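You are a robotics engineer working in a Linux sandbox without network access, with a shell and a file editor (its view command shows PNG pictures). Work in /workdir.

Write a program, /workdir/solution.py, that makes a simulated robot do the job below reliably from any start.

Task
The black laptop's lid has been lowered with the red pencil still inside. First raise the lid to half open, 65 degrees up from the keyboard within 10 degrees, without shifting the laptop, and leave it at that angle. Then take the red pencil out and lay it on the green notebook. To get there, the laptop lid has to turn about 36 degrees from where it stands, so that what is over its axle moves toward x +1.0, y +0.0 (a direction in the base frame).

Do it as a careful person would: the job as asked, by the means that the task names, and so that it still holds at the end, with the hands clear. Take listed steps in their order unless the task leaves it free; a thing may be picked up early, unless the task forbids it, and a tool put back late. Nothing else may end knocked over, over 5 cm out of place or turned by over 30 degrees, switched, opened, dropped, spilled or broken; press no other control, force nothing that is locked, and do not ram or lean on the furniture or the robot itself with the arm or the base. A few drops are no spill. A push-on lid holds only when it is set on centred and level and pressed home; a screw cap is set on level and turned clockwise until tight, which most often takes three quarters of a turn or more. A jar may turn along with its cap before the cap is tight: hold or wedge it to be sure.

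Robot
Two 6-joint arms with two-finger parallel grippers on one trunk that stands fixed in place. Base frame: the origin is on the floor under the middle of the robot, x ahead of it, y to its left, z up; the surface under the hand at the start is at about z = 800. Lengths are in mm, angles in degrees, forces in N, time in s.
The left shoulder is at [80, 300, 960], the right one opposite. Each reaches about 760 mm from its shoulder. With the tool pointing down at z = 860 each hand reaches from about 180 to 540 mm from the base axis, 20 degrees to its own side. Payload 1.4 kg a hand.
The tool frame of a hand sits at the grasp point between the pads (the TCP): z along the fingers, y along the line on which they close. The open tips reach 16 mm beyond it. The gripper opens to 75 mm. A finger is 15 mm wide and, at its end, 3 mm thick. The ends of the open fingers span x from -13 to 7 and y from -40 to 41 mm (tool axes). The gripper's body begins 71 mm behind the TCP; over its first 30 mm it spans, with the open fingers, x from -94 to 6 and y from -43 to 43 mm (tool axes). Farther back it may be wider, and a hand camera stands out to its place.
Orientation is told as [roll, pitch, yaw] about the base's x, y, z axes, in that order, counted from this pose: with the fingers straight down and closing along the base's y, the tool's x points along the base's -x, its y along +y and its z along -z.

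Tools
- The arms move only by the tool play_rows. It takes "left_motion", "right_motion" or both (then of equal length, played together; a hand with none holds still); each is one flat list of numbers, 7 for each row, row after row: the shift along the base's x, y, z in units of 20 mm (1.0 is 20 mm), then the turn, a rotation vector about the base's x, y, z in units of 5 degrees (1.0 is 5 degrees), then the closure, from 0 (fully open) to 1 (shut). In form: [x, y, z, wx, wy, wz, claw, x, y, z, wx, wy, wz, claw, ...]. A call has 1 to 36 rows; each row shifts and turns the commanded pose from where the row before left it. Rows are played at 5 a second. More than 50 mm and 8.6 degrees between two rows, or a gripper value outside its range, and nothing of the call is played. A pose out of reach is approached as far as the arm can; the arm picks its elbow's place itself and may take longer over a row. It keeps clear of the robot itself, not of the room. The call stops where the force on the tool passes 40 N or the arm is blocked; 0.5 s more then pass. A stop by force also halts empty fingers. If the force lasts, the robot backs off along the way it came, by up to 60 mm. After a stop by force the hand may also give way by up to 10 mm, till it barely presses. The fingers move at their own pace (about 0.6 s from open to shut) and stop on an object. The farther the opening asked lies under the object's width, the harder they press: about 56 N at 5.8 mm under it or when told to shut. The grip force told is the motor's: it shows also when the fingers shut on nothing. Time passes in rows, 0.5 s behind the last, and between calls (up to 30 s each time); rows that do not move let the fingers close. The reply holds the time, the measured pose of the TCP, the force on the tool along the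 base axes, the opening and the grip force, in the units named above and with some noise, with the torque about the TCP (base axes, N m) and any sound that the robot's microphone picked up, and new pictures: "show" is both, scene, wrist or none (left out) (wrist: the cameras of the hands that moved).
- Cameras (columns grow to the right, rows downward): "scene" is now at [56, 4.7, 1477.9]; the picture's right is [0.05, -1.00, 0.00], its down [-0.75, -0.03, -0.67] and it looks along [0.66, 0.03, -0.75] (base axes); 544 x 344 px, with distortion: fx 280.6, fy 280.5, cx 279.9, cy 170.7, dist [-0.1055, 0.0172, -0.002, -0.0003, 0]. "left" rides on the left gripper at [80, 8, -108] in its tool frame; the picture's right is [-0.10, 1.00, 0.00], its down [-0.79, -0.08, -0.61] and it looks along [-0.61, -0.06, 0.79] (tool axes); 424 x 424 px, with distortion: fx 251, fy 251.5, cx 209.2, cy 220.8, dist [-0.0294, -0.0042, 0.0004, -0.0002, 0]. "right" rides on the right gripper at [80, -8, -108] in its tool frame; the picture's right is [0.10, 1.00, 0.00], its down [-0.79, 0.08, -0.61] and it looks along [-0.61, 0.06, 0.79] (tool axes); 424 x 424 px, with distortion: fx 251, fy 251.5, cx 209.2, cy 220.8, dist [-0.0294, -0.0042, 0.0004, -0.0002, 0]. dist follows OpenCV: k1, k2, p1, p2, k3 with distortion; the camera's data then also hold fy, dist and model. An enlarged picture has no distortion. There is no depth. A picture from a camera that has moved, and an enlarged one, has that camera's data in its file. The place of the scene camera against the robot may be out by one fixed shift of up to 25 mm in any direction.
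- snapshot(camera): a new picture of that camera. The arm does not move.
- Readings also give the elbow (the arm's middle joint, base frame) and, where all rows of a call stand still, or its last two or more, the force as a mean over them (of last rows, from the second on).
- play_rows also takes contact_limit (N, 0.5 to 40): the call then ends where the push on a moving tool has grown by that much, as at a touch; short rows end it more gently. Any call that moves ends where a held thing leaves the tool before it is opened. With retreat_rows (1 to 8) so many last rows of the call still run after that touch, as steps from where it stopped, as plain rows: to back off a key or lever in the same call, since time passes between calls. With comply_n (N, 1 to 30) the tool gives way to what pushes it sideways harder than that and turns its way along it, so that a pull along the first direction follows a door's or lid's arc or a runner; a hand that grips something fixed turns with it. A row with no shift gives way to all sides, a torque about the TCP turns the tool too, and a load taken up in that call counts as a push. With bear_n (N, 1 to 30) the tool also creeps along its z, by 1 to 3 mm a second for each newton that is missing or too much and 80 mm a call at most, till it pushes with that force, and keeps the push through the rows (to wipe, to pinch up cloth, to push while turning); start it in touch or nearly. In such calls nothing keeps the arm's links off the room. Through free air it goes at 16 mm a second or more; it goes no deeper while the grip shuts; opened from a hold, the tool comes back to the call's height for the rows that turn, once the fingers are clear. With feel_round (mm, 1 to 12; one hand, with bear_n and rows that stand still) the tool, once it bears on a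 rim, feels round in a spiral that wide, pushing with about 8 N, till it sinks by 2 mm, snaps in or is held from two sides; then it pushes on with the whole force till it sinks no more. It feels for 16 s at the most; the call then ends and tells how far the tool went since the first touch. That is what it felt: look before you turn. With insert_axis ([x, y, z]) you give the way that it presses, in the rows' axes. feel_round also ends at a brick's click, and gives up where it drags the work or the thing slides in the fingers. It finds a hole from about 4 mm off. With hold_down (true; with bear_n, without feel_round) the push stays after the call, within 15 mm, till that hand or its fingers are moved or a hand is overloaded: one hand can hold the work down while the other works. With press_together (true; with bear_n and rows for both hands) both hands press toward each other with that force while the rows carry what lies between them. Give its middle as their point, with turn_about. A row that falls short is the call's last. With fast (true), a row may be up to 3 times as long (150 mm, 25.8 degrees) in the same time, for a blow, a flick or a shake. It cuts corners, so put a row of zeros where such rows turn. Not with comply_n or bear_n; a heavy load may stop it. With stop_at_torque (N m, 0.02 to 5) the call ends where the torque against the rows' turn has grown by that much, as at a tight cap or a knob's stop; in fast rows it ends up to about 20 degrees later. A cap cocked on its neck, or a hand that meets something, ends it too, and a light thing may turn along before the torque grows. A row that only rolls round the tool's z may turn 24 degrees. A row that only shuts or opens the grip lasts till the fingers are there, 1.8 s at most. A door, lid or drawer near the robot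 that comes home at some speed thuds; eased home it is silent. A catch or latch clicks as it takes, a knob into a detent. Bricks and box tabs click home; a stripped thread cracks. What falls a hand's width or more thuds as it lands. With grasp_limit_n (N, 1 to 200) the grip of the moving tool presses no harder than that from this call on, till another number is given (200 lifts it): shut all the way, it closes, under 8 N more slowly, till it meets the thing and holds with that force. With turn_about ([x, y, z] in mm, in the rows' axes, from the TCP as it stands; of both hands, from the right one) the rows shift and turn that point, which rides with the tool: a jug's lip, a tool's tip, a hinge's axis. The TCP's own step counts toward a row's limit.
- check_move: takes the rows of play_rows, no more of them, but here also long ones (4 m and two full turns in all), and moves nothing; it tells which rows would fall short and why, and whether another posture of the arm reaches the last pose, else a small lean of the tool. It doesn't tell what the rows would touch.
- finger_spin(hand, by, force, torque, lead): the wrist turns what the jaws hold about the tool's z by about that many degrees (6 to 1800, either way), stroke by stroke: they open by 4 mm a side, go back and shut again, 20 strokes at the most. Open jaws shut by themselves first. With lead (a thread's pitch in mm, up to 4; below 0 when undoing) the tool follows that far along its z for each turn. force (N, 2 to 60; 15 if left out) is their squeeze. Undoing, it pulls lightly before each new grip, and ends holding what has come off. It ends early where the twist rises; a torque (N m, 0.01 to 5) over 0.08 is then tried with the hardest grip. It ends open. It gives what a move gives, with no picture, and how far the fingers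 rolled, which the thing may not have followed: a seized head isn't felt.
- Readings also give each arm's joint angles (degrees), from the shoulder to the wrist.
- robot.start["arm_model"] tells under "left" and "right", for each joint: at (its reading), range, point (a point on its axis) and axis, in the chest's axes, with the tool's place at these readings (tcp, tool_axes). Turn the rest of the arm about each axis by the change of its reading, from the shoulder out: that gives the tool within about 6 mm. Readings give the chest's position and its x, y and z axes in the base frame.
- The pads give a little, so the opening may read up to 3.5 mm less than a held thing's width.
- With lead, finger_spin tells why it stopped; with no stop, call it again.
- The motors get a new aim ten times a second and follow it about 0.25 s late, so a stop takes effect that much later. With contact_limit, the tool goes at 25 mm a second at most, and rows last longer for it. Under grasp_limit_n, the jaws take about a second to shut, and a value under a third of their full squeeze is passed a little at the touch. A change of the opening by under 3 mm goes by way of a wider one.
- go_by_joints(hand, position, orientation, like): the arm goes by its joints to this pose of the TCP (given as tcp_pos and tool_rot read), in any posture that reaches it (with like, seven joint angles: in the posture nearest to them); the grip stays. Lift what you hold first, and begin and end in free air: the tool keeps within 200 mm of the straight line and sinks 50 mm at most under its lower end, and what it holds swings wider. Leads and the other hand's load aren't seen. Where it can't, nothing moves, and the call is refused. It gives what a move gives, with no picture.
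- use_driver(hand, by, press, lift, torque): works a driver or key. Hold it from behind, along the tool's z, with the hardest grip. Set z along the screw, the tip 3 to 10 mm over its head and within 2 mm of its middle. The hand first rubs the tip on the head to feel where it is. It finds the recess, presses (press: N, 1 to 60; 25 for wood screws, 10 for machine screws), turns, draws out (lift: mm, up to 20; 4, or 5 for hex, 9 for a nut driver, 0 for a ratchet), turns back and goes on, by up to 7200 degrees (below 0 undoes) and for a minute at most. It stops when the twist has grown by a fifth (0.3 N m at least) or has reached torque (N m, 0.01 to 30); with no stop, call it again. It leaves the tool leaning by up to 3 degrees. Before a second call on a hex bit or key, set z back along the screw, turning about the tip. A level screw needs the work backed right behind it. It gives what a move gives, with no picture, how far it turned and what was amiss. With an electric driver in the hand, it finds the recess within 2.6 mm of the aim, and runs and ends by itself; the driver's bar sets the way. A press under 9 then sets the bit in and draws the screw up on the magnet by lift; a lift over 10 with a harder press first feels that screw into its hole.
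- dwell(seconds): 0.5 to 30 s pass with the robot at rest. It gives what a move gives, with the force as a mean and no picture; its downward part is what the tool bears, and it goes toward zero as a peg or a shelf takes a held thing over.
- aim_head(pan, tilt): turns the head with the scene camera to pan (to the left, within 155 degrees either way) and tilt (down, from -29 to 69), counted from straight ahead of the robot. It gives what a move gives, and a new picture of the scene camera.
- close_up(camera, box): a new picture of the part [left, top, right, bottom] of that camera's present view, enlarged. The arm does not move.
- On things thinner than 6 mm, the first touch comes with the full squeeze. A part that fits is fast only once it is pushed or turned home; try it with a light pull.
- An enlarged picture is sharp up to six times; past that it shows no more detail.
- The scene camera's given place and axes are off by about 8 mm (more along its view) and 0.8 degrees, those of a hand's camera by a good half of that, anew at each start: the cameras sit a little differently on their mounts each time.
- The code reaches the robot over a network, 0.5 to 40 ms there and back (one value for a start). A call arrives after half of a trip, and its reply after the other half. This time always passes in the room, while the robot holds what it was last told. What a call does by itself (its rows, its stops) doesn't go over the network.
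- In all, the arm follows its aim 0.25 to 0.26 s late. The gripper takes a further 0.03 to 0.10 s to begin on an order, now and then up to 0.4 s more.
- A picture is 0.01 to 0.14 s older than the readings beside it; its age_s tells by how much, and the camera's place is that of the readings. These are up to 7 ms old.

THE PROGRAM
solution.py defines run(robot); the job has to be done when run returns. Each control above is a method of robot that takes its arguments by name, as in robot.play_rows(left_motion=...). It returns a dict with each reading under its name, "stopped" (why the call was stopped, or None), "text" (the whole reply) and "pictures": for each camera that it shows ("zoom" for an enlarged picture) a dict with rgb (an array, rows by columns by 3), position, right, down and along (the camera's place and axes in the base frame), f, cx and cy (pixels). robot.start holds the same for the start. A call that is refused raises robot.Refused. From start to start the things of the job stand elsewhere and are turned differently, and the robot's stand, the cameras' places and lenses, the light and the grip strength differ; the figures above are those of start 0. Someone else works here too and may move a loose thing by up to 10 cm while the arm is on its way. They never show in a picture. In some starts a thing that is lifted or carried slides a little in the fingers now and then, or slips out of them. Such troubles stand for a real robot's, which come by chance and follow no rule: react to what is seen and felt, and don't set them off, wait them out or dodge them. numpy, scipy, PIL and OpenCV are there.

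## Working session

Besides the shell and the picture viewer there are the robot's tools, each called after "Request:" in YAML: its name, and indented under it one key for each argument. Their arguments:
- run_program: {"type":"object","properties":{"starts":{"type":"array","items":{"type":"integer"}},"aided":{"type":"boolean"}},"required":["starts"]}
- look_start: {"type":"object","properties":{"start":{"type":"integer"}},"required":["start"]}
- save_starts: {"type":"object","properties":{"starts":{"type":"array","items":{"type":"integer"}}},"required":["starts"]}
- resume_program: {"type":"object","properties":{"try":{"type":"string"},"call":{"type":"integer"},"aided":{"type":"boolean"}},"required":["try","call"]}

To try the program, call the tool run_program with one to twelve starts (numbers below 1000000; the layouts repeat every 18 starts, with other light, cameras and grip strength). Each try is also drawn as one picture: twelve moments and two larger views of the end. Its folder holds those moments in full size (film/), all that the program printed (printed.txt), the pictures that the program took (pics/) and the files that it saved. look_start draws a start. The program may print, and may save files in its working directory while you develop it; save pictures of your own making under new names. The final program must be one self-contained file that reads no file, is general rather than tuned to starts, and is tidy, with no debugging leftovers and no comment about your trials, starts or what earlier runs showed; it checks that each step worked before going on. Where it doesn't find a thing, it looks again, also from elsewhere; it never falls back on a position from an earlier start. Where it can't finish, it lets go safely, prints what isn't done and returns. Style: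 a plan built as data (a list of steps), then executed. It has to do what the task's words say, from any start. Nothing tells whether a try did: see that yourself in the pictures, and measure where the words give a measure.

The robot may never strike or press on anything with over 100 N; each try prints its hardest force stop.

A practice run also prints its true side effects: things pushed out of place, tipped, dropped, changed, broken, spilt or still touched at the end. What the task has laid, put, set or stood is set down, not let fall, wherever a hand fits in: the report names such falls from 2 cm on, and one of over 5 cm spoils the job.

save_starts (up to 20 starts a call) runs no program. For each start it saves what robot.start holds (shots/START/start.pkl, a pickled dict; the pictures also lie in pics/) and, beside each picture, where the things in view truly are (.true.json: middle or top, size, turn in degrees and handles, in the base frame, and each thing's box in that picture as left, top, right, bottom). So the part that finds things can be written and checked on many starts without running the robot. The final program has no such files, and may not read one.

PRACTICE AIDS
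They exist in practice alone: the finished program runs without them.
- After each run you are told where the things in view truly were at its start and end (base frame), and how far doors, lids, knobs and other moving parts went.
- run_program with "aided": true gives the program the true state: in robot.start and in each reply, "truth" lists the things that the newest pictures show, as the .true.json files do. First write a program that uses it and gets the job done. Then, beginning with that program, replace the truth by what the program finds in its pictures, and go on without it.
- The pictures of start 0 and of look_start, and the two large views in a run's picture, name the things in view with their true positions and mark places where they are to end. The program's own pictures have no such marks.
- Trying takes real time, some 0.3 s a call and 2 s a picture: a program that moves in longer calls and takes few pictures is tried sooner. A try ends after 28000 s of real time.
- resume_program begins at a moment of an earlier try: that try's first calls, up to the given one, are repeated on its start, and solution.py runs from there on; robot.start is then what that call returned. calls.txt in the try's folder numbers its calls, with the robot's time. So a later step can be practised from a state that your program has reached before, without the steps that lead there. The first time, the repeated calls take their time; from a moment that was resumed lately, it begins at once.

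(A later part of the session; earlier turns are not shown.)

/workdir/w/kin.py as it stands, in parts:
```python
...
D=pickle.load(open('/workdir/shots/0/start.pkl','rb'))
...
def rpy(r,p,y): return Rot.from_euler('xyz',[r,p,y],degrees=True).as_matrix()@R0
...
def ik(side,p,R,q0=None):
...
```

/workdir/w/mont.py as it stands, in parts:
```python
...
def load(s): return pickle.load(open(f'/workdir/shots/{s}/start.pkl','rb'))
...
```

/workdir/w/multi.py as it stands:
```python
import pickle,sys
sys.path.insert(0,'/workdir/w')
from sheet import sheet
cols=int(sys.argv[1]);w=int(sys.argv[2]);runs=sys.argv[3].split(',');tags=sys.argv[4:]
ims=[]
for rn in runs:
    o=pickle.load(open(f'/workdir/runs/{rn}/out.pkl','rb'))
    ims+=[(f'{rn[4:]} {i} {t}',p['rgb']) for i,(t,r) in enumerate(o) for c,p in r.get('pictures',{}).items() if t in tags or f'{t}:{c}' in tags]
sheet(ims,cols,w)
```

```bash
cd /workdir; cat w/sheet.py; cat w/shape3.py; python3 w/multi.py 4 400 006_start3 head zshut vantage pre in zopen zpen znb look above60 above30 touched lift over over30 end; cat shots/3/pics/*scene.true.json | head -c 3000
```

```text
import pickle,cv2,numpy as np,sys
def sheet(ims,cols,w=400,out='/workdir/w/a.png',g=0.7):
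    T=[]
    for t,im in ims:
        im=((im[:,:,::-1]/255.)**g*255).astype(np.uint8)
        s=w/im.shape[1];im=cv2.resize(im,None,fx=s,fy=s,interpolation=cv2.INTER_AREA if s<1 else cv2.INTER_CUBIC)
        im=np.ascontiguousarray(im[:,:w]);cv2.putText(im,t,(4,16),0,.5,(0,255,255),1);T.append(im)
    rows=[]
    for i in range(0,len(T),cols):
        r=T[i:i+cols];h=max(x.shape[0] for x in r)
        R=np.zeros((h,w*cols,3),np.uint8)
        for j,x in enumerate(r): R[:x.shape[0],j*w:j*w+x.shape[1]]=x
        rows.append(R)
    cv2.imwrite(out,np.vstack(rows))
if __name__=='__main__':
    o=pickle.load(open(sys.argv[1]+'/out.pkl','rb'))
    cols=int(sys.argv[2]);w=int(sys.argv[3]);tags=sys.argv[4:]
    ims=[(f'{i} {t} {c}',p['rgb']) for i,(t,r) in enumerate(o) for c,p in r.get('pictures',{}).items() if not tags or t in tags or f'{t}:{c}' in tags or str(i) in tags]
    sheet(ims,cols,w)
import sys,glob;sys.path.insert(0,'/workdir/w')
from geo import *
from sheet import sheet
import shape as sh, shape2 as s2
np.set_printoptions(precision=1,suppress=True,linewidth=200)
def shapes(S):
    a=np.radians(np.arange(0,360,30))
    pen=Solid(np.array([[x,S['pr']*np.cos(t),S['pr']*np.sin(t)] for x in(S['p0'],S['p1']) for t in a]))
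    nb=Solid(np.array([[x,y,z] for x in(S['n0'],S['n1']) for y in(-S['nh'],S['nh']) for z in(S['nz'],6.5)]))
    return sh.shapes(S)+[pen,nb]
def chans(v):
    f=v.rgb.astype(np.float32);g=f.mean(2);wht=np.percentile(g,85);f=f/np.median(f[g>np.percentile(g,70)],0)
    s=f.sum(2)+.3
    return np.log(g/wht+.15),-3*(f[...,0]-f[...,1])/s,-4*(f[...,1]-(f[...,0]+f[...,2])/2)/s
def sampler(im,sol,v):
    out=[(*s,0) for s in s2.lap_sampler(im,sol,v)]
    for k,th,ch in((3,im['pen'],1),(4,im['nb'],2)):
        if k==3 and im['tag'][1:] in('zshut','pre','vantage'): continue
        R=turn(Z*th['yaw'])@(turn(Y*-1.) if k==3 else np.eye(3));t=np.array(th['centre'])+[0,0,.4]
        A=s2.outline(sol[k],(v.eye-t)@R,4 if k==3 else 7);W=s2.at(sol[k],A)@R.T+t;uv=v.pixels(W);n=unit(v.pixels(W+A[:,3:]@R.T*.2)-uv)
        h,w=v.rgb.shape[:2]
        ok=(uv>4).all(1)&(uv<[w-5,h-5]).all(1)&((W-v.eye)@v.axes[:,2]>20)&sh.grip_free(uv,im)
        if k==4 and im['hand'] and im['tag'][1:]!='vantage': ok[:]=False
        out.append((k,A[ok],R,t,n[ok],ch))
    return [o for o in out if len(o[1])]
groups=[];X0=dict(zip([i['tag'] for i in sh.items()],pickle.load(open('/workdir/w/x.pkl','rb'))))
for d in sorted(glob.glob('/workdir/runs/006_start*')):
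    o=pickle.load(open(d+'/out.pkl','rb'));T={};scene=[]
    for t,r in o:
        for x in r.get('truth',[]): T[x['name']]=x
        if t in('zshut','zopen','znb','zpen','vantage','pre','look','above60','above30'):
            cam=[c for c in r['pictures'] if c!='scene'][0];v=View(r['pictures'][cam]);lid=T['laptop lid']
            im=dict(tag=d[-1]+t,v=v,piv=np.array(lid['pivot'],float),ang=lid['now'],hand=cam!='zoom',about=np.array(r[cam+'_tcp_pos']) if cam!='zoom' else v.eye,r=r,cam=cam,pen=T['pencil'],nb=T['notebook'],ch=chans(v))
            if cam=='zoom': scene.append(im)
            elif im['tag'] not in('5look','6look','5pre','7pre','5above60','6above60','8look','8above60') and not(t=='above30' and d[-1] in '5'): groups.append(dict(ims=[im],x=X0[im['tag']].copy(),sig=np.array([4,4,4,10,10,10.])))
    groups.append(dict(ims=scene,x=X0[d[-1]+'zshut'].copy(),sig=np.array([.8,.8,.8,20,20,20])))
S=dict(sh.S0);S.update(sx0=-214,sx1=-24,sh=173.5,pr=3.9,p0=-60,p1=71,n0=-71,n1=77,nh=105,nz=-4,t0=4,t1=10,t2=13,zt2=29,it=1)
free=[k for k in S if k not in('half','xf','xb','nh','zt2','it','t2')];S0=dict(S);prior=3.
for reach in [10,8,8,6,6,5,5,4,4,3,3,3,3,3,3,3,3]:
    sol=shapes(S);pert=[shapes({**S,k:S[k]+.05}) for k in free]
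    H=np.eye(len(free))/prior**2;g=np.array([S0[k]-S[k] for k in free])/prior**2;back=[]
    for G in groups:
        Js,Ks,ds,ws=[],[],[],[]
        for im in G['ims']:
            v=sh.cam(im,G['x']);sm=sampler(im,sol,v)
            Wf=lambda so:np.vstack([s2.at(so[s[0]],s[1])@s[2].T+s[3] for s in sm])
            W=Wf(sol);uv=v.pixels(W);n=np.vstack([s[4] for s in sm]);ch=np.concatenate([[s[5]]*len(s[1]) for s in sm])
            d=np.zeros(len(uv));gr=d.copy()
            for c in range(3):
                if (ch==c).any(): d[ch==c],gr[ch==c]=search(im['ch'][c],uv[ch==c],n[ch==c],reach)
            w=np.clip(gr/.12,0,1)**2*(gr>.02);im['dbg']=(uv,n,d,w);im['res']=np.median(np.abs(d[w>.1]))
            ws.append(w/(1+(d/max(.7,reach/3))**2)*.3);ds.append(d)
            Js.append(np.stack([np.sum((sh.cam(im,G['x']+e*.01).pixels(W)-uv)*n,1)/.01 for e in np.eye(6)],1))
            Ks.append(np.stack([np.sum((v.pixels(Wf(p))-uv)*n,1)/.05 for p in pert],1))
        J,K,d,w=np.vstack(Js),np.vstack(Ks),np.concatenate(ds),np.concatenate(ws)
        A=J.T@(J*w[:,None])+np.diag(G['sig']**-2.);B=J.T@(K*w[:,None]);b=J.T@(w*d)-G['x']/G['sig']**2
        Ai=np.linalg.inv(A);H+=K.T@(K*w[:,None])-B.T@Ai@B;g+=K.T@(w*d)-B.T@Ai@b;back.append((Ai,B,b))
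    dS=np.linalg.solve(H,g)
    for k,e in zip(free,dS): S[k]+=e
    for G,(Ai,B,b) in zip(groups,back): G['x']=G['x']+Ai@(b-B@dS)
print({k:(round(float(S[k]),1),round(float(e),1)) for k,e in zip(free,np.sqrt(np.diag(np.linalg.inv(H))))})
for G in groups: print(G['ims'][0]['tag'],G['x'],[round(float(i['res']),2) for i in G['ims']],end=' | ' if G['ims'][0]['hand'] else '\n')
sheet([(i['tag'],sh.draw(i,2)) for G in groups for i in G['ims'] if i['tag'] in('1znb','1zpen','3znb','1above60','3above30','7above30')],3,540)
{"time_s": 0.0, "things": [{"name": "laptop lid", "centre": [567.0, -160.0, 896.0], "handles": [[468.0, -159.0, 950.0]], "moves": "turns", "axis": [0.0, 1.0, -0.01], "pivot": [670.0, -160.0, 829.0], "now": 29.0, "shut_open": [0.0, 130.0], "box": [300, 136, 454, 183]}, {"name": "pencil", "centre": [480.0, -88.0, 834.0], "size": [172.0, 8.0, 8.0], "yaw": 0.0, "tilt": 9, "foot_top_z": [829.0, 840.0], "box": [339, 172, 343, 222]}, {"name": "notebook", "centre": [431.0, 207.0, 806.0], "size": [155.0, 210.0, 13.0], "yaw": 155.0, "tilt": 0, "foot_top_z": [800.0, 813.0], "box": [185, 168, 277, 244]}, {"name": "touchpad menu button", "centre": [442.0, -184.0, 831.0], "handles": [[442.0, -184.0, 832.0]], "moves": "slides", "axis": [0.01, -0.01, -1.0], "now": -0.0, "shut_open": [0.0, 1.0], "box": [369, 205, 386, 212]}, {"name": "touchpad click button", "centre": [442.0, -136.0, 830.0], "handles": [[442.0, -136.0, 832.0]], "moves": "slides", "axis": [0.01, -0.01, -1.0], "now": -0.0, "shut_open": [0.0, 1.0], "box": [350, 204, 368, 211]}, {"name": "touchpad", "centre": [479.0, -160.0, 830.0], "handles": [[479.0, -160.0, 832.0]], "moves": "slides", "axis": [0.01, -0.01, -1.0], "now": -0.0, "shut_open": [0.0, 0.0], "box": [350, 186, 386, 207]}, {"name": "down arrow key", "centre":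 [530.0, -291.0, 831.0], "handles": [[530.0, -291.0, 832.0]], "moves": "slides", "axis": [0.01, -0.01, -1.0], "now": -0.0, "shut_open": [0.0, 2.0], "box": [410, 183, 417, 189]}, {"name": "right arrow key", "centre": [530.0, -311.0, 831.0], "handles": [[530.0, -311.0, 832.0]], "moves": "slides", "axis": [0.01, -0.01, -1.0], "now": -0.0, "shut_open": [0.0, 2.0], "box": [417, 184, 424, 190]}, {"name": "left arrow key", "centre": [530.0, -272.0, 831.0], "handles": [[530.0, -272.0, 832.0]], "moves": "slides", "axis": [0.01, -0.01, -1.0], "now": -0.0, "shut_open": [0.0, 2.0], "box": [404, 182, 411, 188]}, {"name": "second control key", "centre": [530.0, -251.0, 831.0], "handles": [[530.0, -251.0, 832.0]], "moves": "slides", "axis": [0.01, -0.01, -1.0], "now": -0.0, "shut_open": [0.0, 2.0], "box": [395, 181, 404, 188]}, {"name": "menu key", "centre": [530.0, -229.0, 831.0], "handles": [[530.0, -229.0, 832.0]], "moves": "slides", "axis": [0.01, -0.01, -1.0], "now": -0.0, "shut_open": [0.0, 2.0], "box": [388, 180, 396, 187]}, {"name": "second alt key", "centre": [530.0, -209.0, 830.0], "handles": [[530.0, -209.0, 832.0]], "moves": "slides", "axis": [0.01, -0.01, -1.0], "now": -0.0, "shut_open": [0.0, 2.0], "box": [381, 180, 388, 187]}, {"name": "up arrow key", "centre": [550.0, -291.0, 831.0], "handles": [[550.0, -291.0, 832.0]], "moves": "slides", "axis": [0.01, -0.01, -1.0], "now": -0.0, "shut_open": [0.0, 2.0], "box": [409, 178, 416, 183]}, {"name": "end key", "centre": [550.0, -311.0, 831.0], "handles": [[550.0, -311.0, 833.0]], "moves": "slides", "axis": [0.01, -0.01, -1.0], "now": -0.0, "shut_open": [0.0, 2.0], "box": [416, 179, 423, 184]}, {"name": "second shift key", "centre": [550.0, -2
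```

View /workdir/w/a.png

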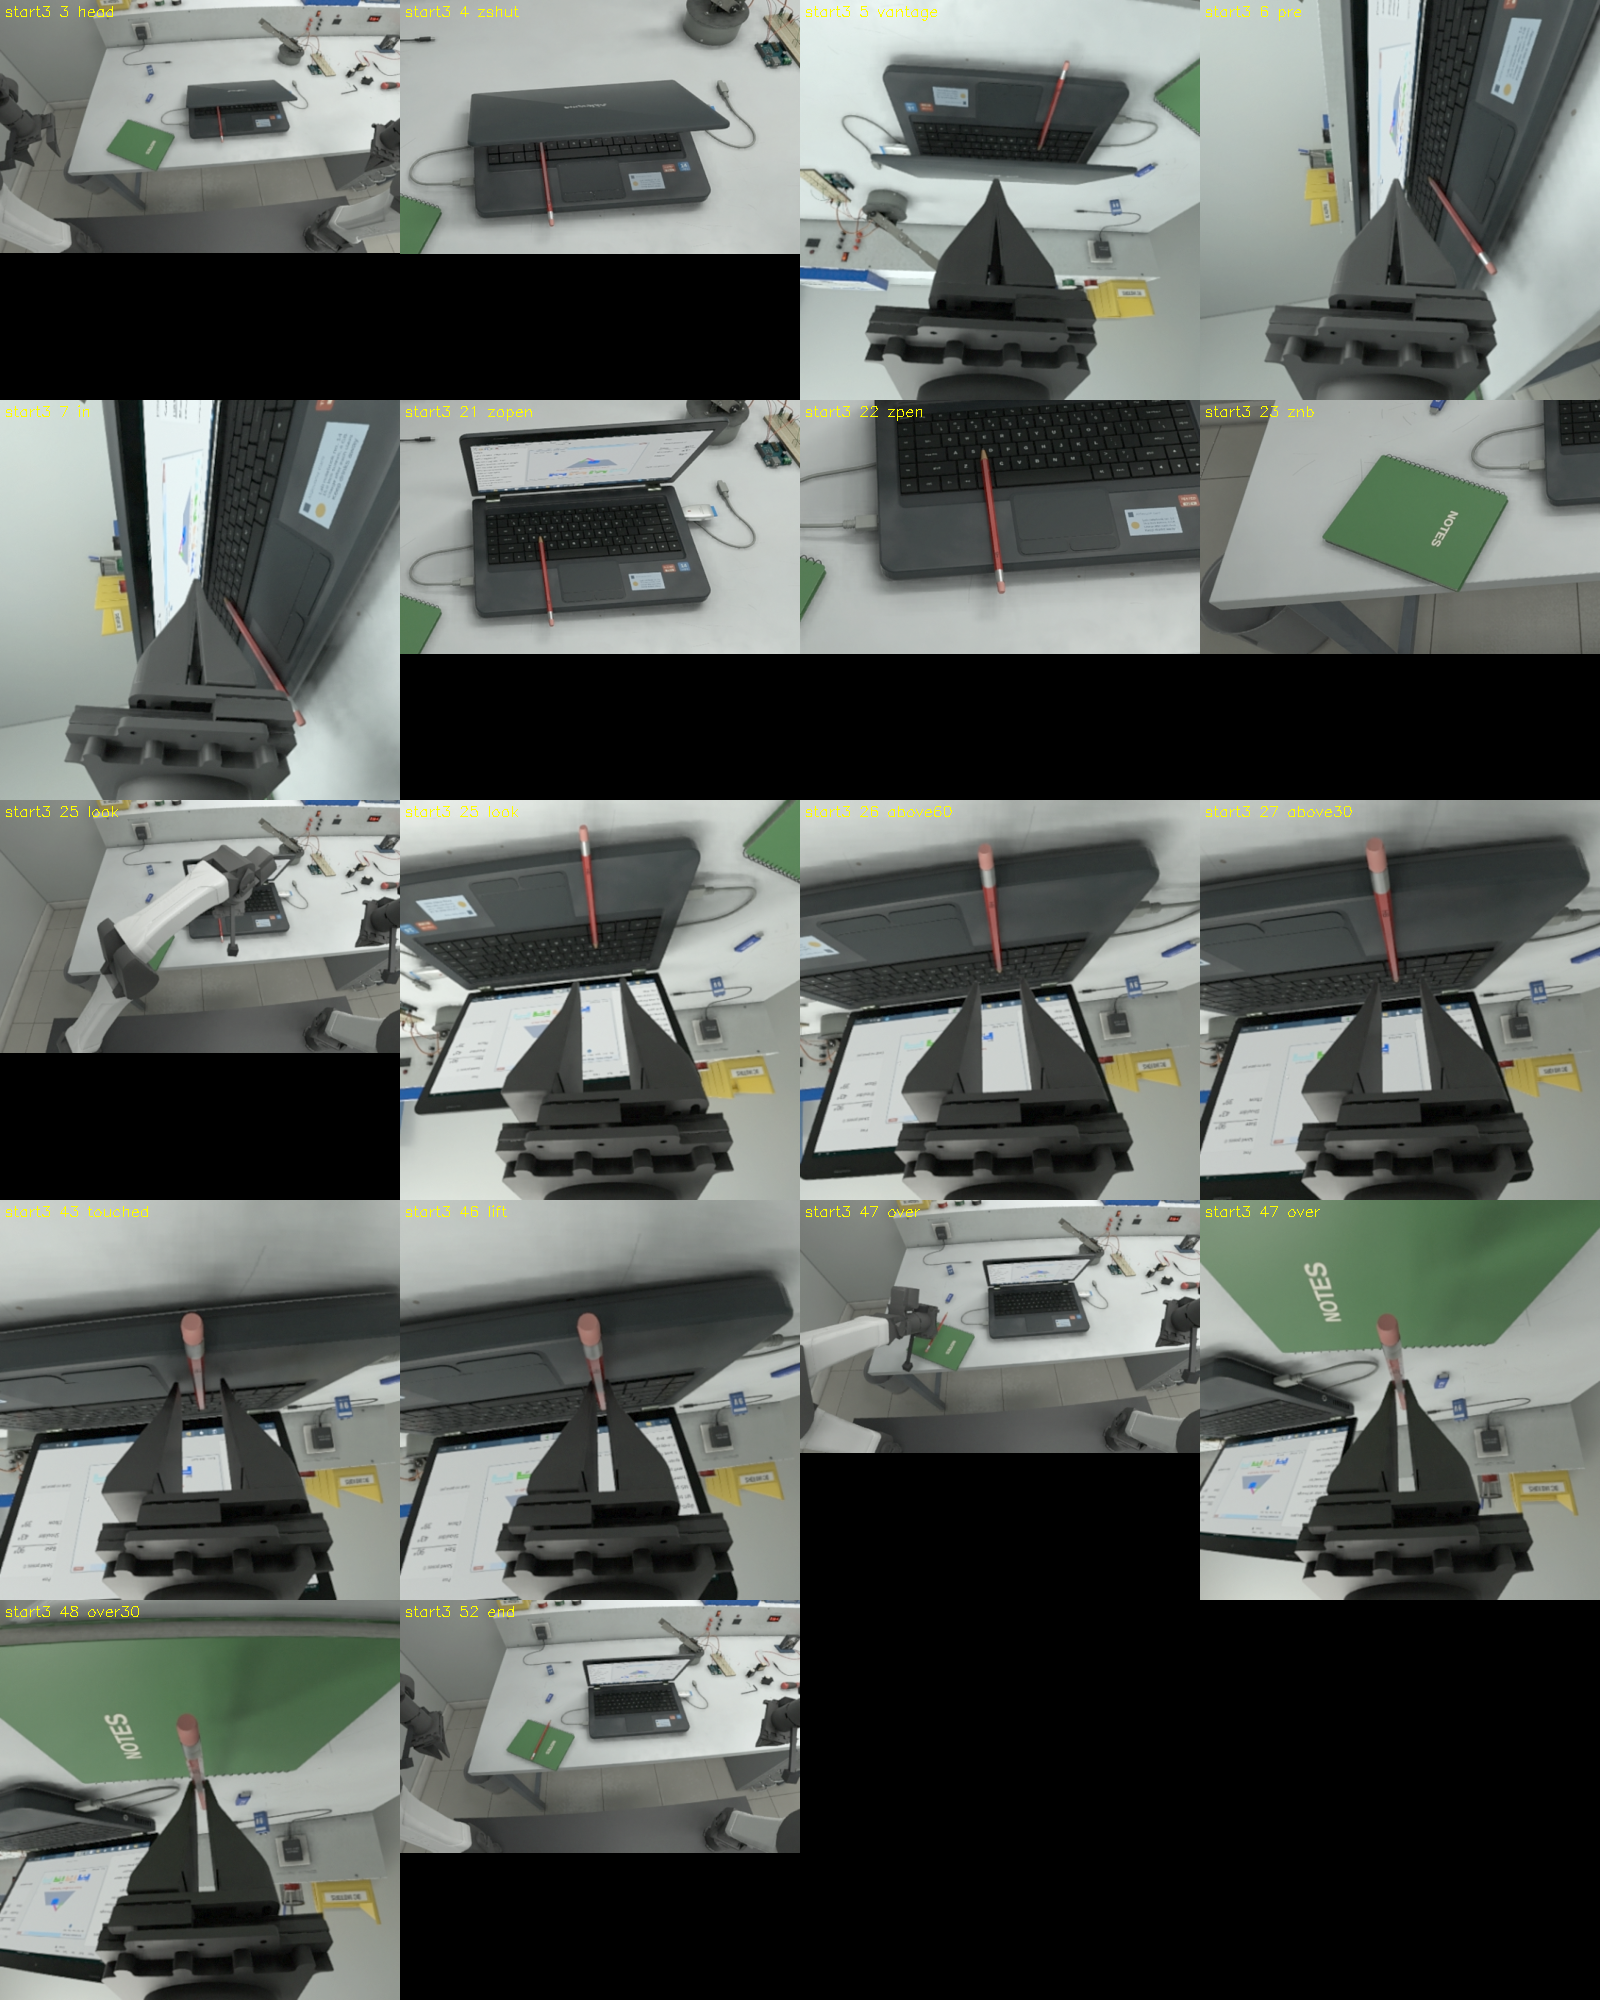

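```bash
cd /workdir; cat > w/reach.py <<'E'
import sys,json,glob;sys.path.insert(0,'w')
from kin import *
np.set_printoptions(precision=0,suppress=True,linewidth=200)
m=D['arm_model']['left']
for k in m: print(k,np.round(np.array(m[k]),2).tolist() if not isinstance(m[k],str) else m[k])
print([k for k in D])
for s in range(18):
    T={t['name']:t for t in json.load(open(glob.glob(f'shots/{s}/pics/*scene.true.json')[0]))['things']}
    p=np.array(T['pencil']['centre']);n=np.array(T['notebook']['centre']);out=[]
    for side in('left','right'):
        R=rpy(0,-42,0);q,e=ik(side,p+[-12,0,-4]-R@[7,0,16],R)
        yaw=np.degrees(np.arctan2(n[1]-(300 if side=='left' else -300),n[0]-80));R=rpy(0,-42,yaw)
        q2,e2=ik(side,n+[0,0,7]-R@[7,0,16],R)
        out+=[side,q[[3,4,5]],round(e),q2[[3,4,5]],round(e2)]
    print(s,p,n,T['notebook']['yaw'],*out)
E
python3 w/reach.py; cat runs/006_start3/calls.txt | head -12 | cut -c1-200; grep -h "^in\|^arc\|^out" runs/006_start3/log.txt | cut -c1-210
```

```text
at [0.1, 26.7, 0.0, 93.12, 59.9, 89.62, -0.27]
range [[-148.0, 173.0], [-88.0, 118.0], [0.0, 0.0], [2.0, 175.0], [-88.0, 88.0], [2.0, 178.0], [-118.0, 118.0]]
point [[60.0, 300.0, -40.9], [80.0, 299.9, 0.0], [80.0, 299.9, 0.0], [198.6, 299.7, 235.9], [441.0, 299.3, 166.1], [480.9, 299.2, 92.3], [441.5, 299.1, 56.8]]
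axis [[0.0, 0.0, -1.0], [0.0, 1.0, 0.0], [0.0, 0.0, 0.0], [0.0, 1.0, 0.0], [0.0, 1.0, 0.0], [1.0, -0.0, 0.0], [-0.0, 0.01, 1.0]]
1 1.1 s play_rows
2 3.1 s play_rows
3 4.8 s play_rows
4 6.0 s aim_head
5 6.1 s close_up
6 8.4 s play_rows
7 12.6 s play_rows
8 14.1 s play_rows
9 15.7 s play_rows
10 17.2 s play_rows
11 19.2 s play_rows
12 19.2 s close_up
in right t 14.1 cmd [ 47.3  -1.5 -16.2] got [ 44.7  -2.6 -19.1] at [ 446.1 -181.1  913.4] [-74.8, 0.1, 89.7] F [-3.1, -1.7, 1.6] op 0.0 None
arc29 right t 15.7 cmd [14.3  1.1 27.4] got [14.1  1.3 23.9] at [ 460.2 -179.8  937.3] [-74.5, 0.0, 90.0] F [0.9, 1.2, -4.7] op 0.0 None
arc35 right t 17.2 cmd [12.5 -0.2 23.2] got [ 7.  -1.   5.8] at [ 467.2 -180.8  943.1] [-71.6, 1.8, 90.6] F [-2.6, 1.1, -4.4] op 0.0 None
arc41 right t 19.2 cmd [19.8  0.8 35.7] got [11.7 -0.5  9.5] at [ 478.9 -181.3  952.6] [-70.2, 2.1, 90.5] F [-4.8, 1.7, -7.7] op 0.0 None
arc47 right t 21.4 cmd [24.2  1.3 42.9] got [29.1  1.  38.9] at [ 508.  -180.3  991.5] [-74.4, 0.0, 89.4] F [-5.3, -0.8, -6.0] op 0.0 None
arc53 right t 22.7 cmd [12.9  0.3 18.9] got [15.7  1.4 22. ] at [ 523.7 -178.9 1013.5] [-76.2, -0.5, 90.0] F [-3.2, -0.2, -6.4] op 0.0 None
arc58 right t 23.9 cmd [13.2 -1.1  7.9] got [13.8  0.5 19.7] at [ 537.5 -178.4 1033.2] [-77.0, -1.3, 90.2] F [-4.9, -0.3, -4.3] op 0.0 None
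arc62 right t 25.0 cmd [12.8 -1.6 -4. ] got [12.9  0.1  6.7] at [ 550.4 -178.3 1039.9] [-76.5, -0.7, 90.1] F [-7.4, -2.3, -2.8] op 0.0 None
arc65 right t 26.2 cmd [10.3 -1.7 -5.6] got [10.9  0.   5. ] at [ 561.3 -178.3 1044.9] [-76.8, -0.7, 90.0] F [-6.6, -0.4, 0.1] op 0.0 None
out right t 27.8 cmd [-110.    0.  -20.] got [-101.1   -4.2   -6.7] at [ 460.2 -182.5 1038.2] [-79.1, -0.7, 89.9] F [3.9, 1.5, 0.9] op 0.0 NoneTraceback (most recent call last):
    return bound(*args, **kwds)
numpy._core._exceptions._UFuncOutputCastingError: Cannot cast ufunc 'multiply' output from dtype('float64') to dtype('bool') with casting rule 'same_kind'

During handling of the above exception, another exception occurred:

Traceback (most recent call last):
  File "/workdir/w/reach.py", line 5, in <module>
    for k in m: print(k,np.round(np.array(m[k]),2).tolist() if not isinstance(m[k],str) else m[k])
                        ~~~~~~~~^^^^^^^^^^^^^^^^^^
numpy._core._exceptions._UFuncOutputCastingError: Cannot cast ufunc 'multiply' output from dtype('float64') to dtype('bool') with casting rule 'same_kind'
```

```bash
cd /workdir; sed -i 's/^for k in m: print.*/for k in m: print(k,m[k]) if k not in("at","range","point","axis") else 0/' w/reach.py; python3 w/reach.py
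```

```text
slides [False, False, False, False, False, False, False]
tcp [398.2, 298.5, -74.5]
tool_axes [[-1.0, 0.0066, -0.0049], [0.0066, 1.0, -0.0067], [0.0049, -0.0067, -1.0]]
['stopped', 'text', 't', 'left_tcp_pos', 'left_tool_rot', 'left_ft_force', 'left_moment', 'left_opening', 'left_gripper_force', 'left_joint angles', 'left_elbow', 'right_tcp_pos', 'right_tool_rot', 'right_ft_force', 'right_moment', 'right_opening', 'right_gripper_force', 'right_joint angles', 'right_elbow', 'chest position', 'chest axes', 'head pan, tilt', 'pictures', 'arm_model']
0 [430. -38. 834.] [386. 236. 806.] 79.0 left [ 95.  20. 121.] 0 [150. -13.  89.] 0 right [113.  10. 118.] 0 [57. 21. 89.] 0
1 [430. -38. 834.] [400. 216. 806.] 88.0 left [ 95.  20. 121.] 0 [145. -13.  89.] 0 right [113.  10. 118.] 0 [62. 19. 89.] 0
2 [479. -88. 834.] [477. 209. 806.] 85.0 left [ 68.  32. 121.] 0 [127.  -9.  90.] 0 right [112.   5. 112.] 0 [31. 34. 89.] 0
3 [480. -88. 834.] [431. 207. 806.] 155.0 left [ 68.  32. 121.] 0 [138. -12.  89.] 0 right [112.   6. 111.] 0 [56. 22. 89.] 0
4 [479. -88. 834.] [422. 179. 806.] 85.0 left [ 68.  32. 121.] 0 [138. -12.  89.] 0 right [112.   5. 112.] 0 [71. 15. 89.] 0
5 [ 480. -138.  834.] [430. 135. 806.] -95.0 left [ 42.  46. 123.] 0 [132. -10.  89.] 0 right [120.   1. 107.] 0 [83.  9. 89.] 0
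6 [ 480. -138.  834.] [445. 146. 806.] 86.0 left [ 42.  46. 123.] 0 [130.  -9.  89.] 0 right [120.   1. 107.] 0 [76. 13. 89.] 0
7 [430. -88. 834.] [342. 208. 806.] 176.0 left [ 79.  29. 123.] 0 [157. -13.  89.] 0 right [123.   4. 114.] 0 [79. 11. 89.] 0
8 [480. -88. 834.] [447. 209. 806.] -65.0 left [ 68.  32. 121.] 0 [134. -11.  89.] 0 right [112.   6. 111.] 0 [49. 25. 89.] 0
9 [480. -88. 834.] [440. 200. 806.] -72.0 left [ 68.  32. 121.] 0 [135. -11.  89.] 0 right [112.   6. 111.] 0 [56. 22. 89.] 0
10 [429. -88. 834.] [434. 169. 806.] -96.0 left [ 80.  29. 123.] 0 [135. -11.  89.] 0 right [123.   4. 114.] 0 [71. 15. 89.] 0
11 [ 480. -138.  834.] [416. 158. 806.] -171.0 left [ 42.  46. 123.] 0 [138. -12.  89.] 0 right [120.   1. 107.] 0 [80. 11. 89.] 0
12 [ 430. -138.  834.] [470. 159. 806.] 6.0 left [ 59.  41. 125.] 0 [125.  -8.  89.] 0 right [130.  -1. 110.] 0 [63. 18. 89.] 0
13 [479. -88. 834.] [470. 184. 806.] -96.0 left [ 68.  32. 121.] 0 [127.  -9.  89.] 0 right [112.   5. 112.] 0 [53. 24. 89.] 0
14 [479. -88. 834.] [474. 164. 806.] -89.0 left [ 68.  32. 121.] 0 [125.  -8.  89.] 0 right [112.   5. 112.] 0 [60. 20. 89.] 0
15 [ 480. -138.  834.] [421. 129. 806.] 88.0 left [ 42.  46. 123.] 0 [134. -11.  89.] 0 right [120.   1. 107.] 0 [87.  7. 89.] 0
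16 [ 429. -138.  834.] [437. 152. 806.] 75.0 left [ 59.  40. 125.] 0 [133. -10.  89.] 0 right [131.  -1. 110.] 0 [76. 12. 89.] 0
17 [480. -88. 834.] [447. 192. 806.] -77.0 left [ 68.  32. 121.] 0 [133. -10.  89.] 0 right [112.   6. 111.] 0 [58. 21. 89.] 0
```

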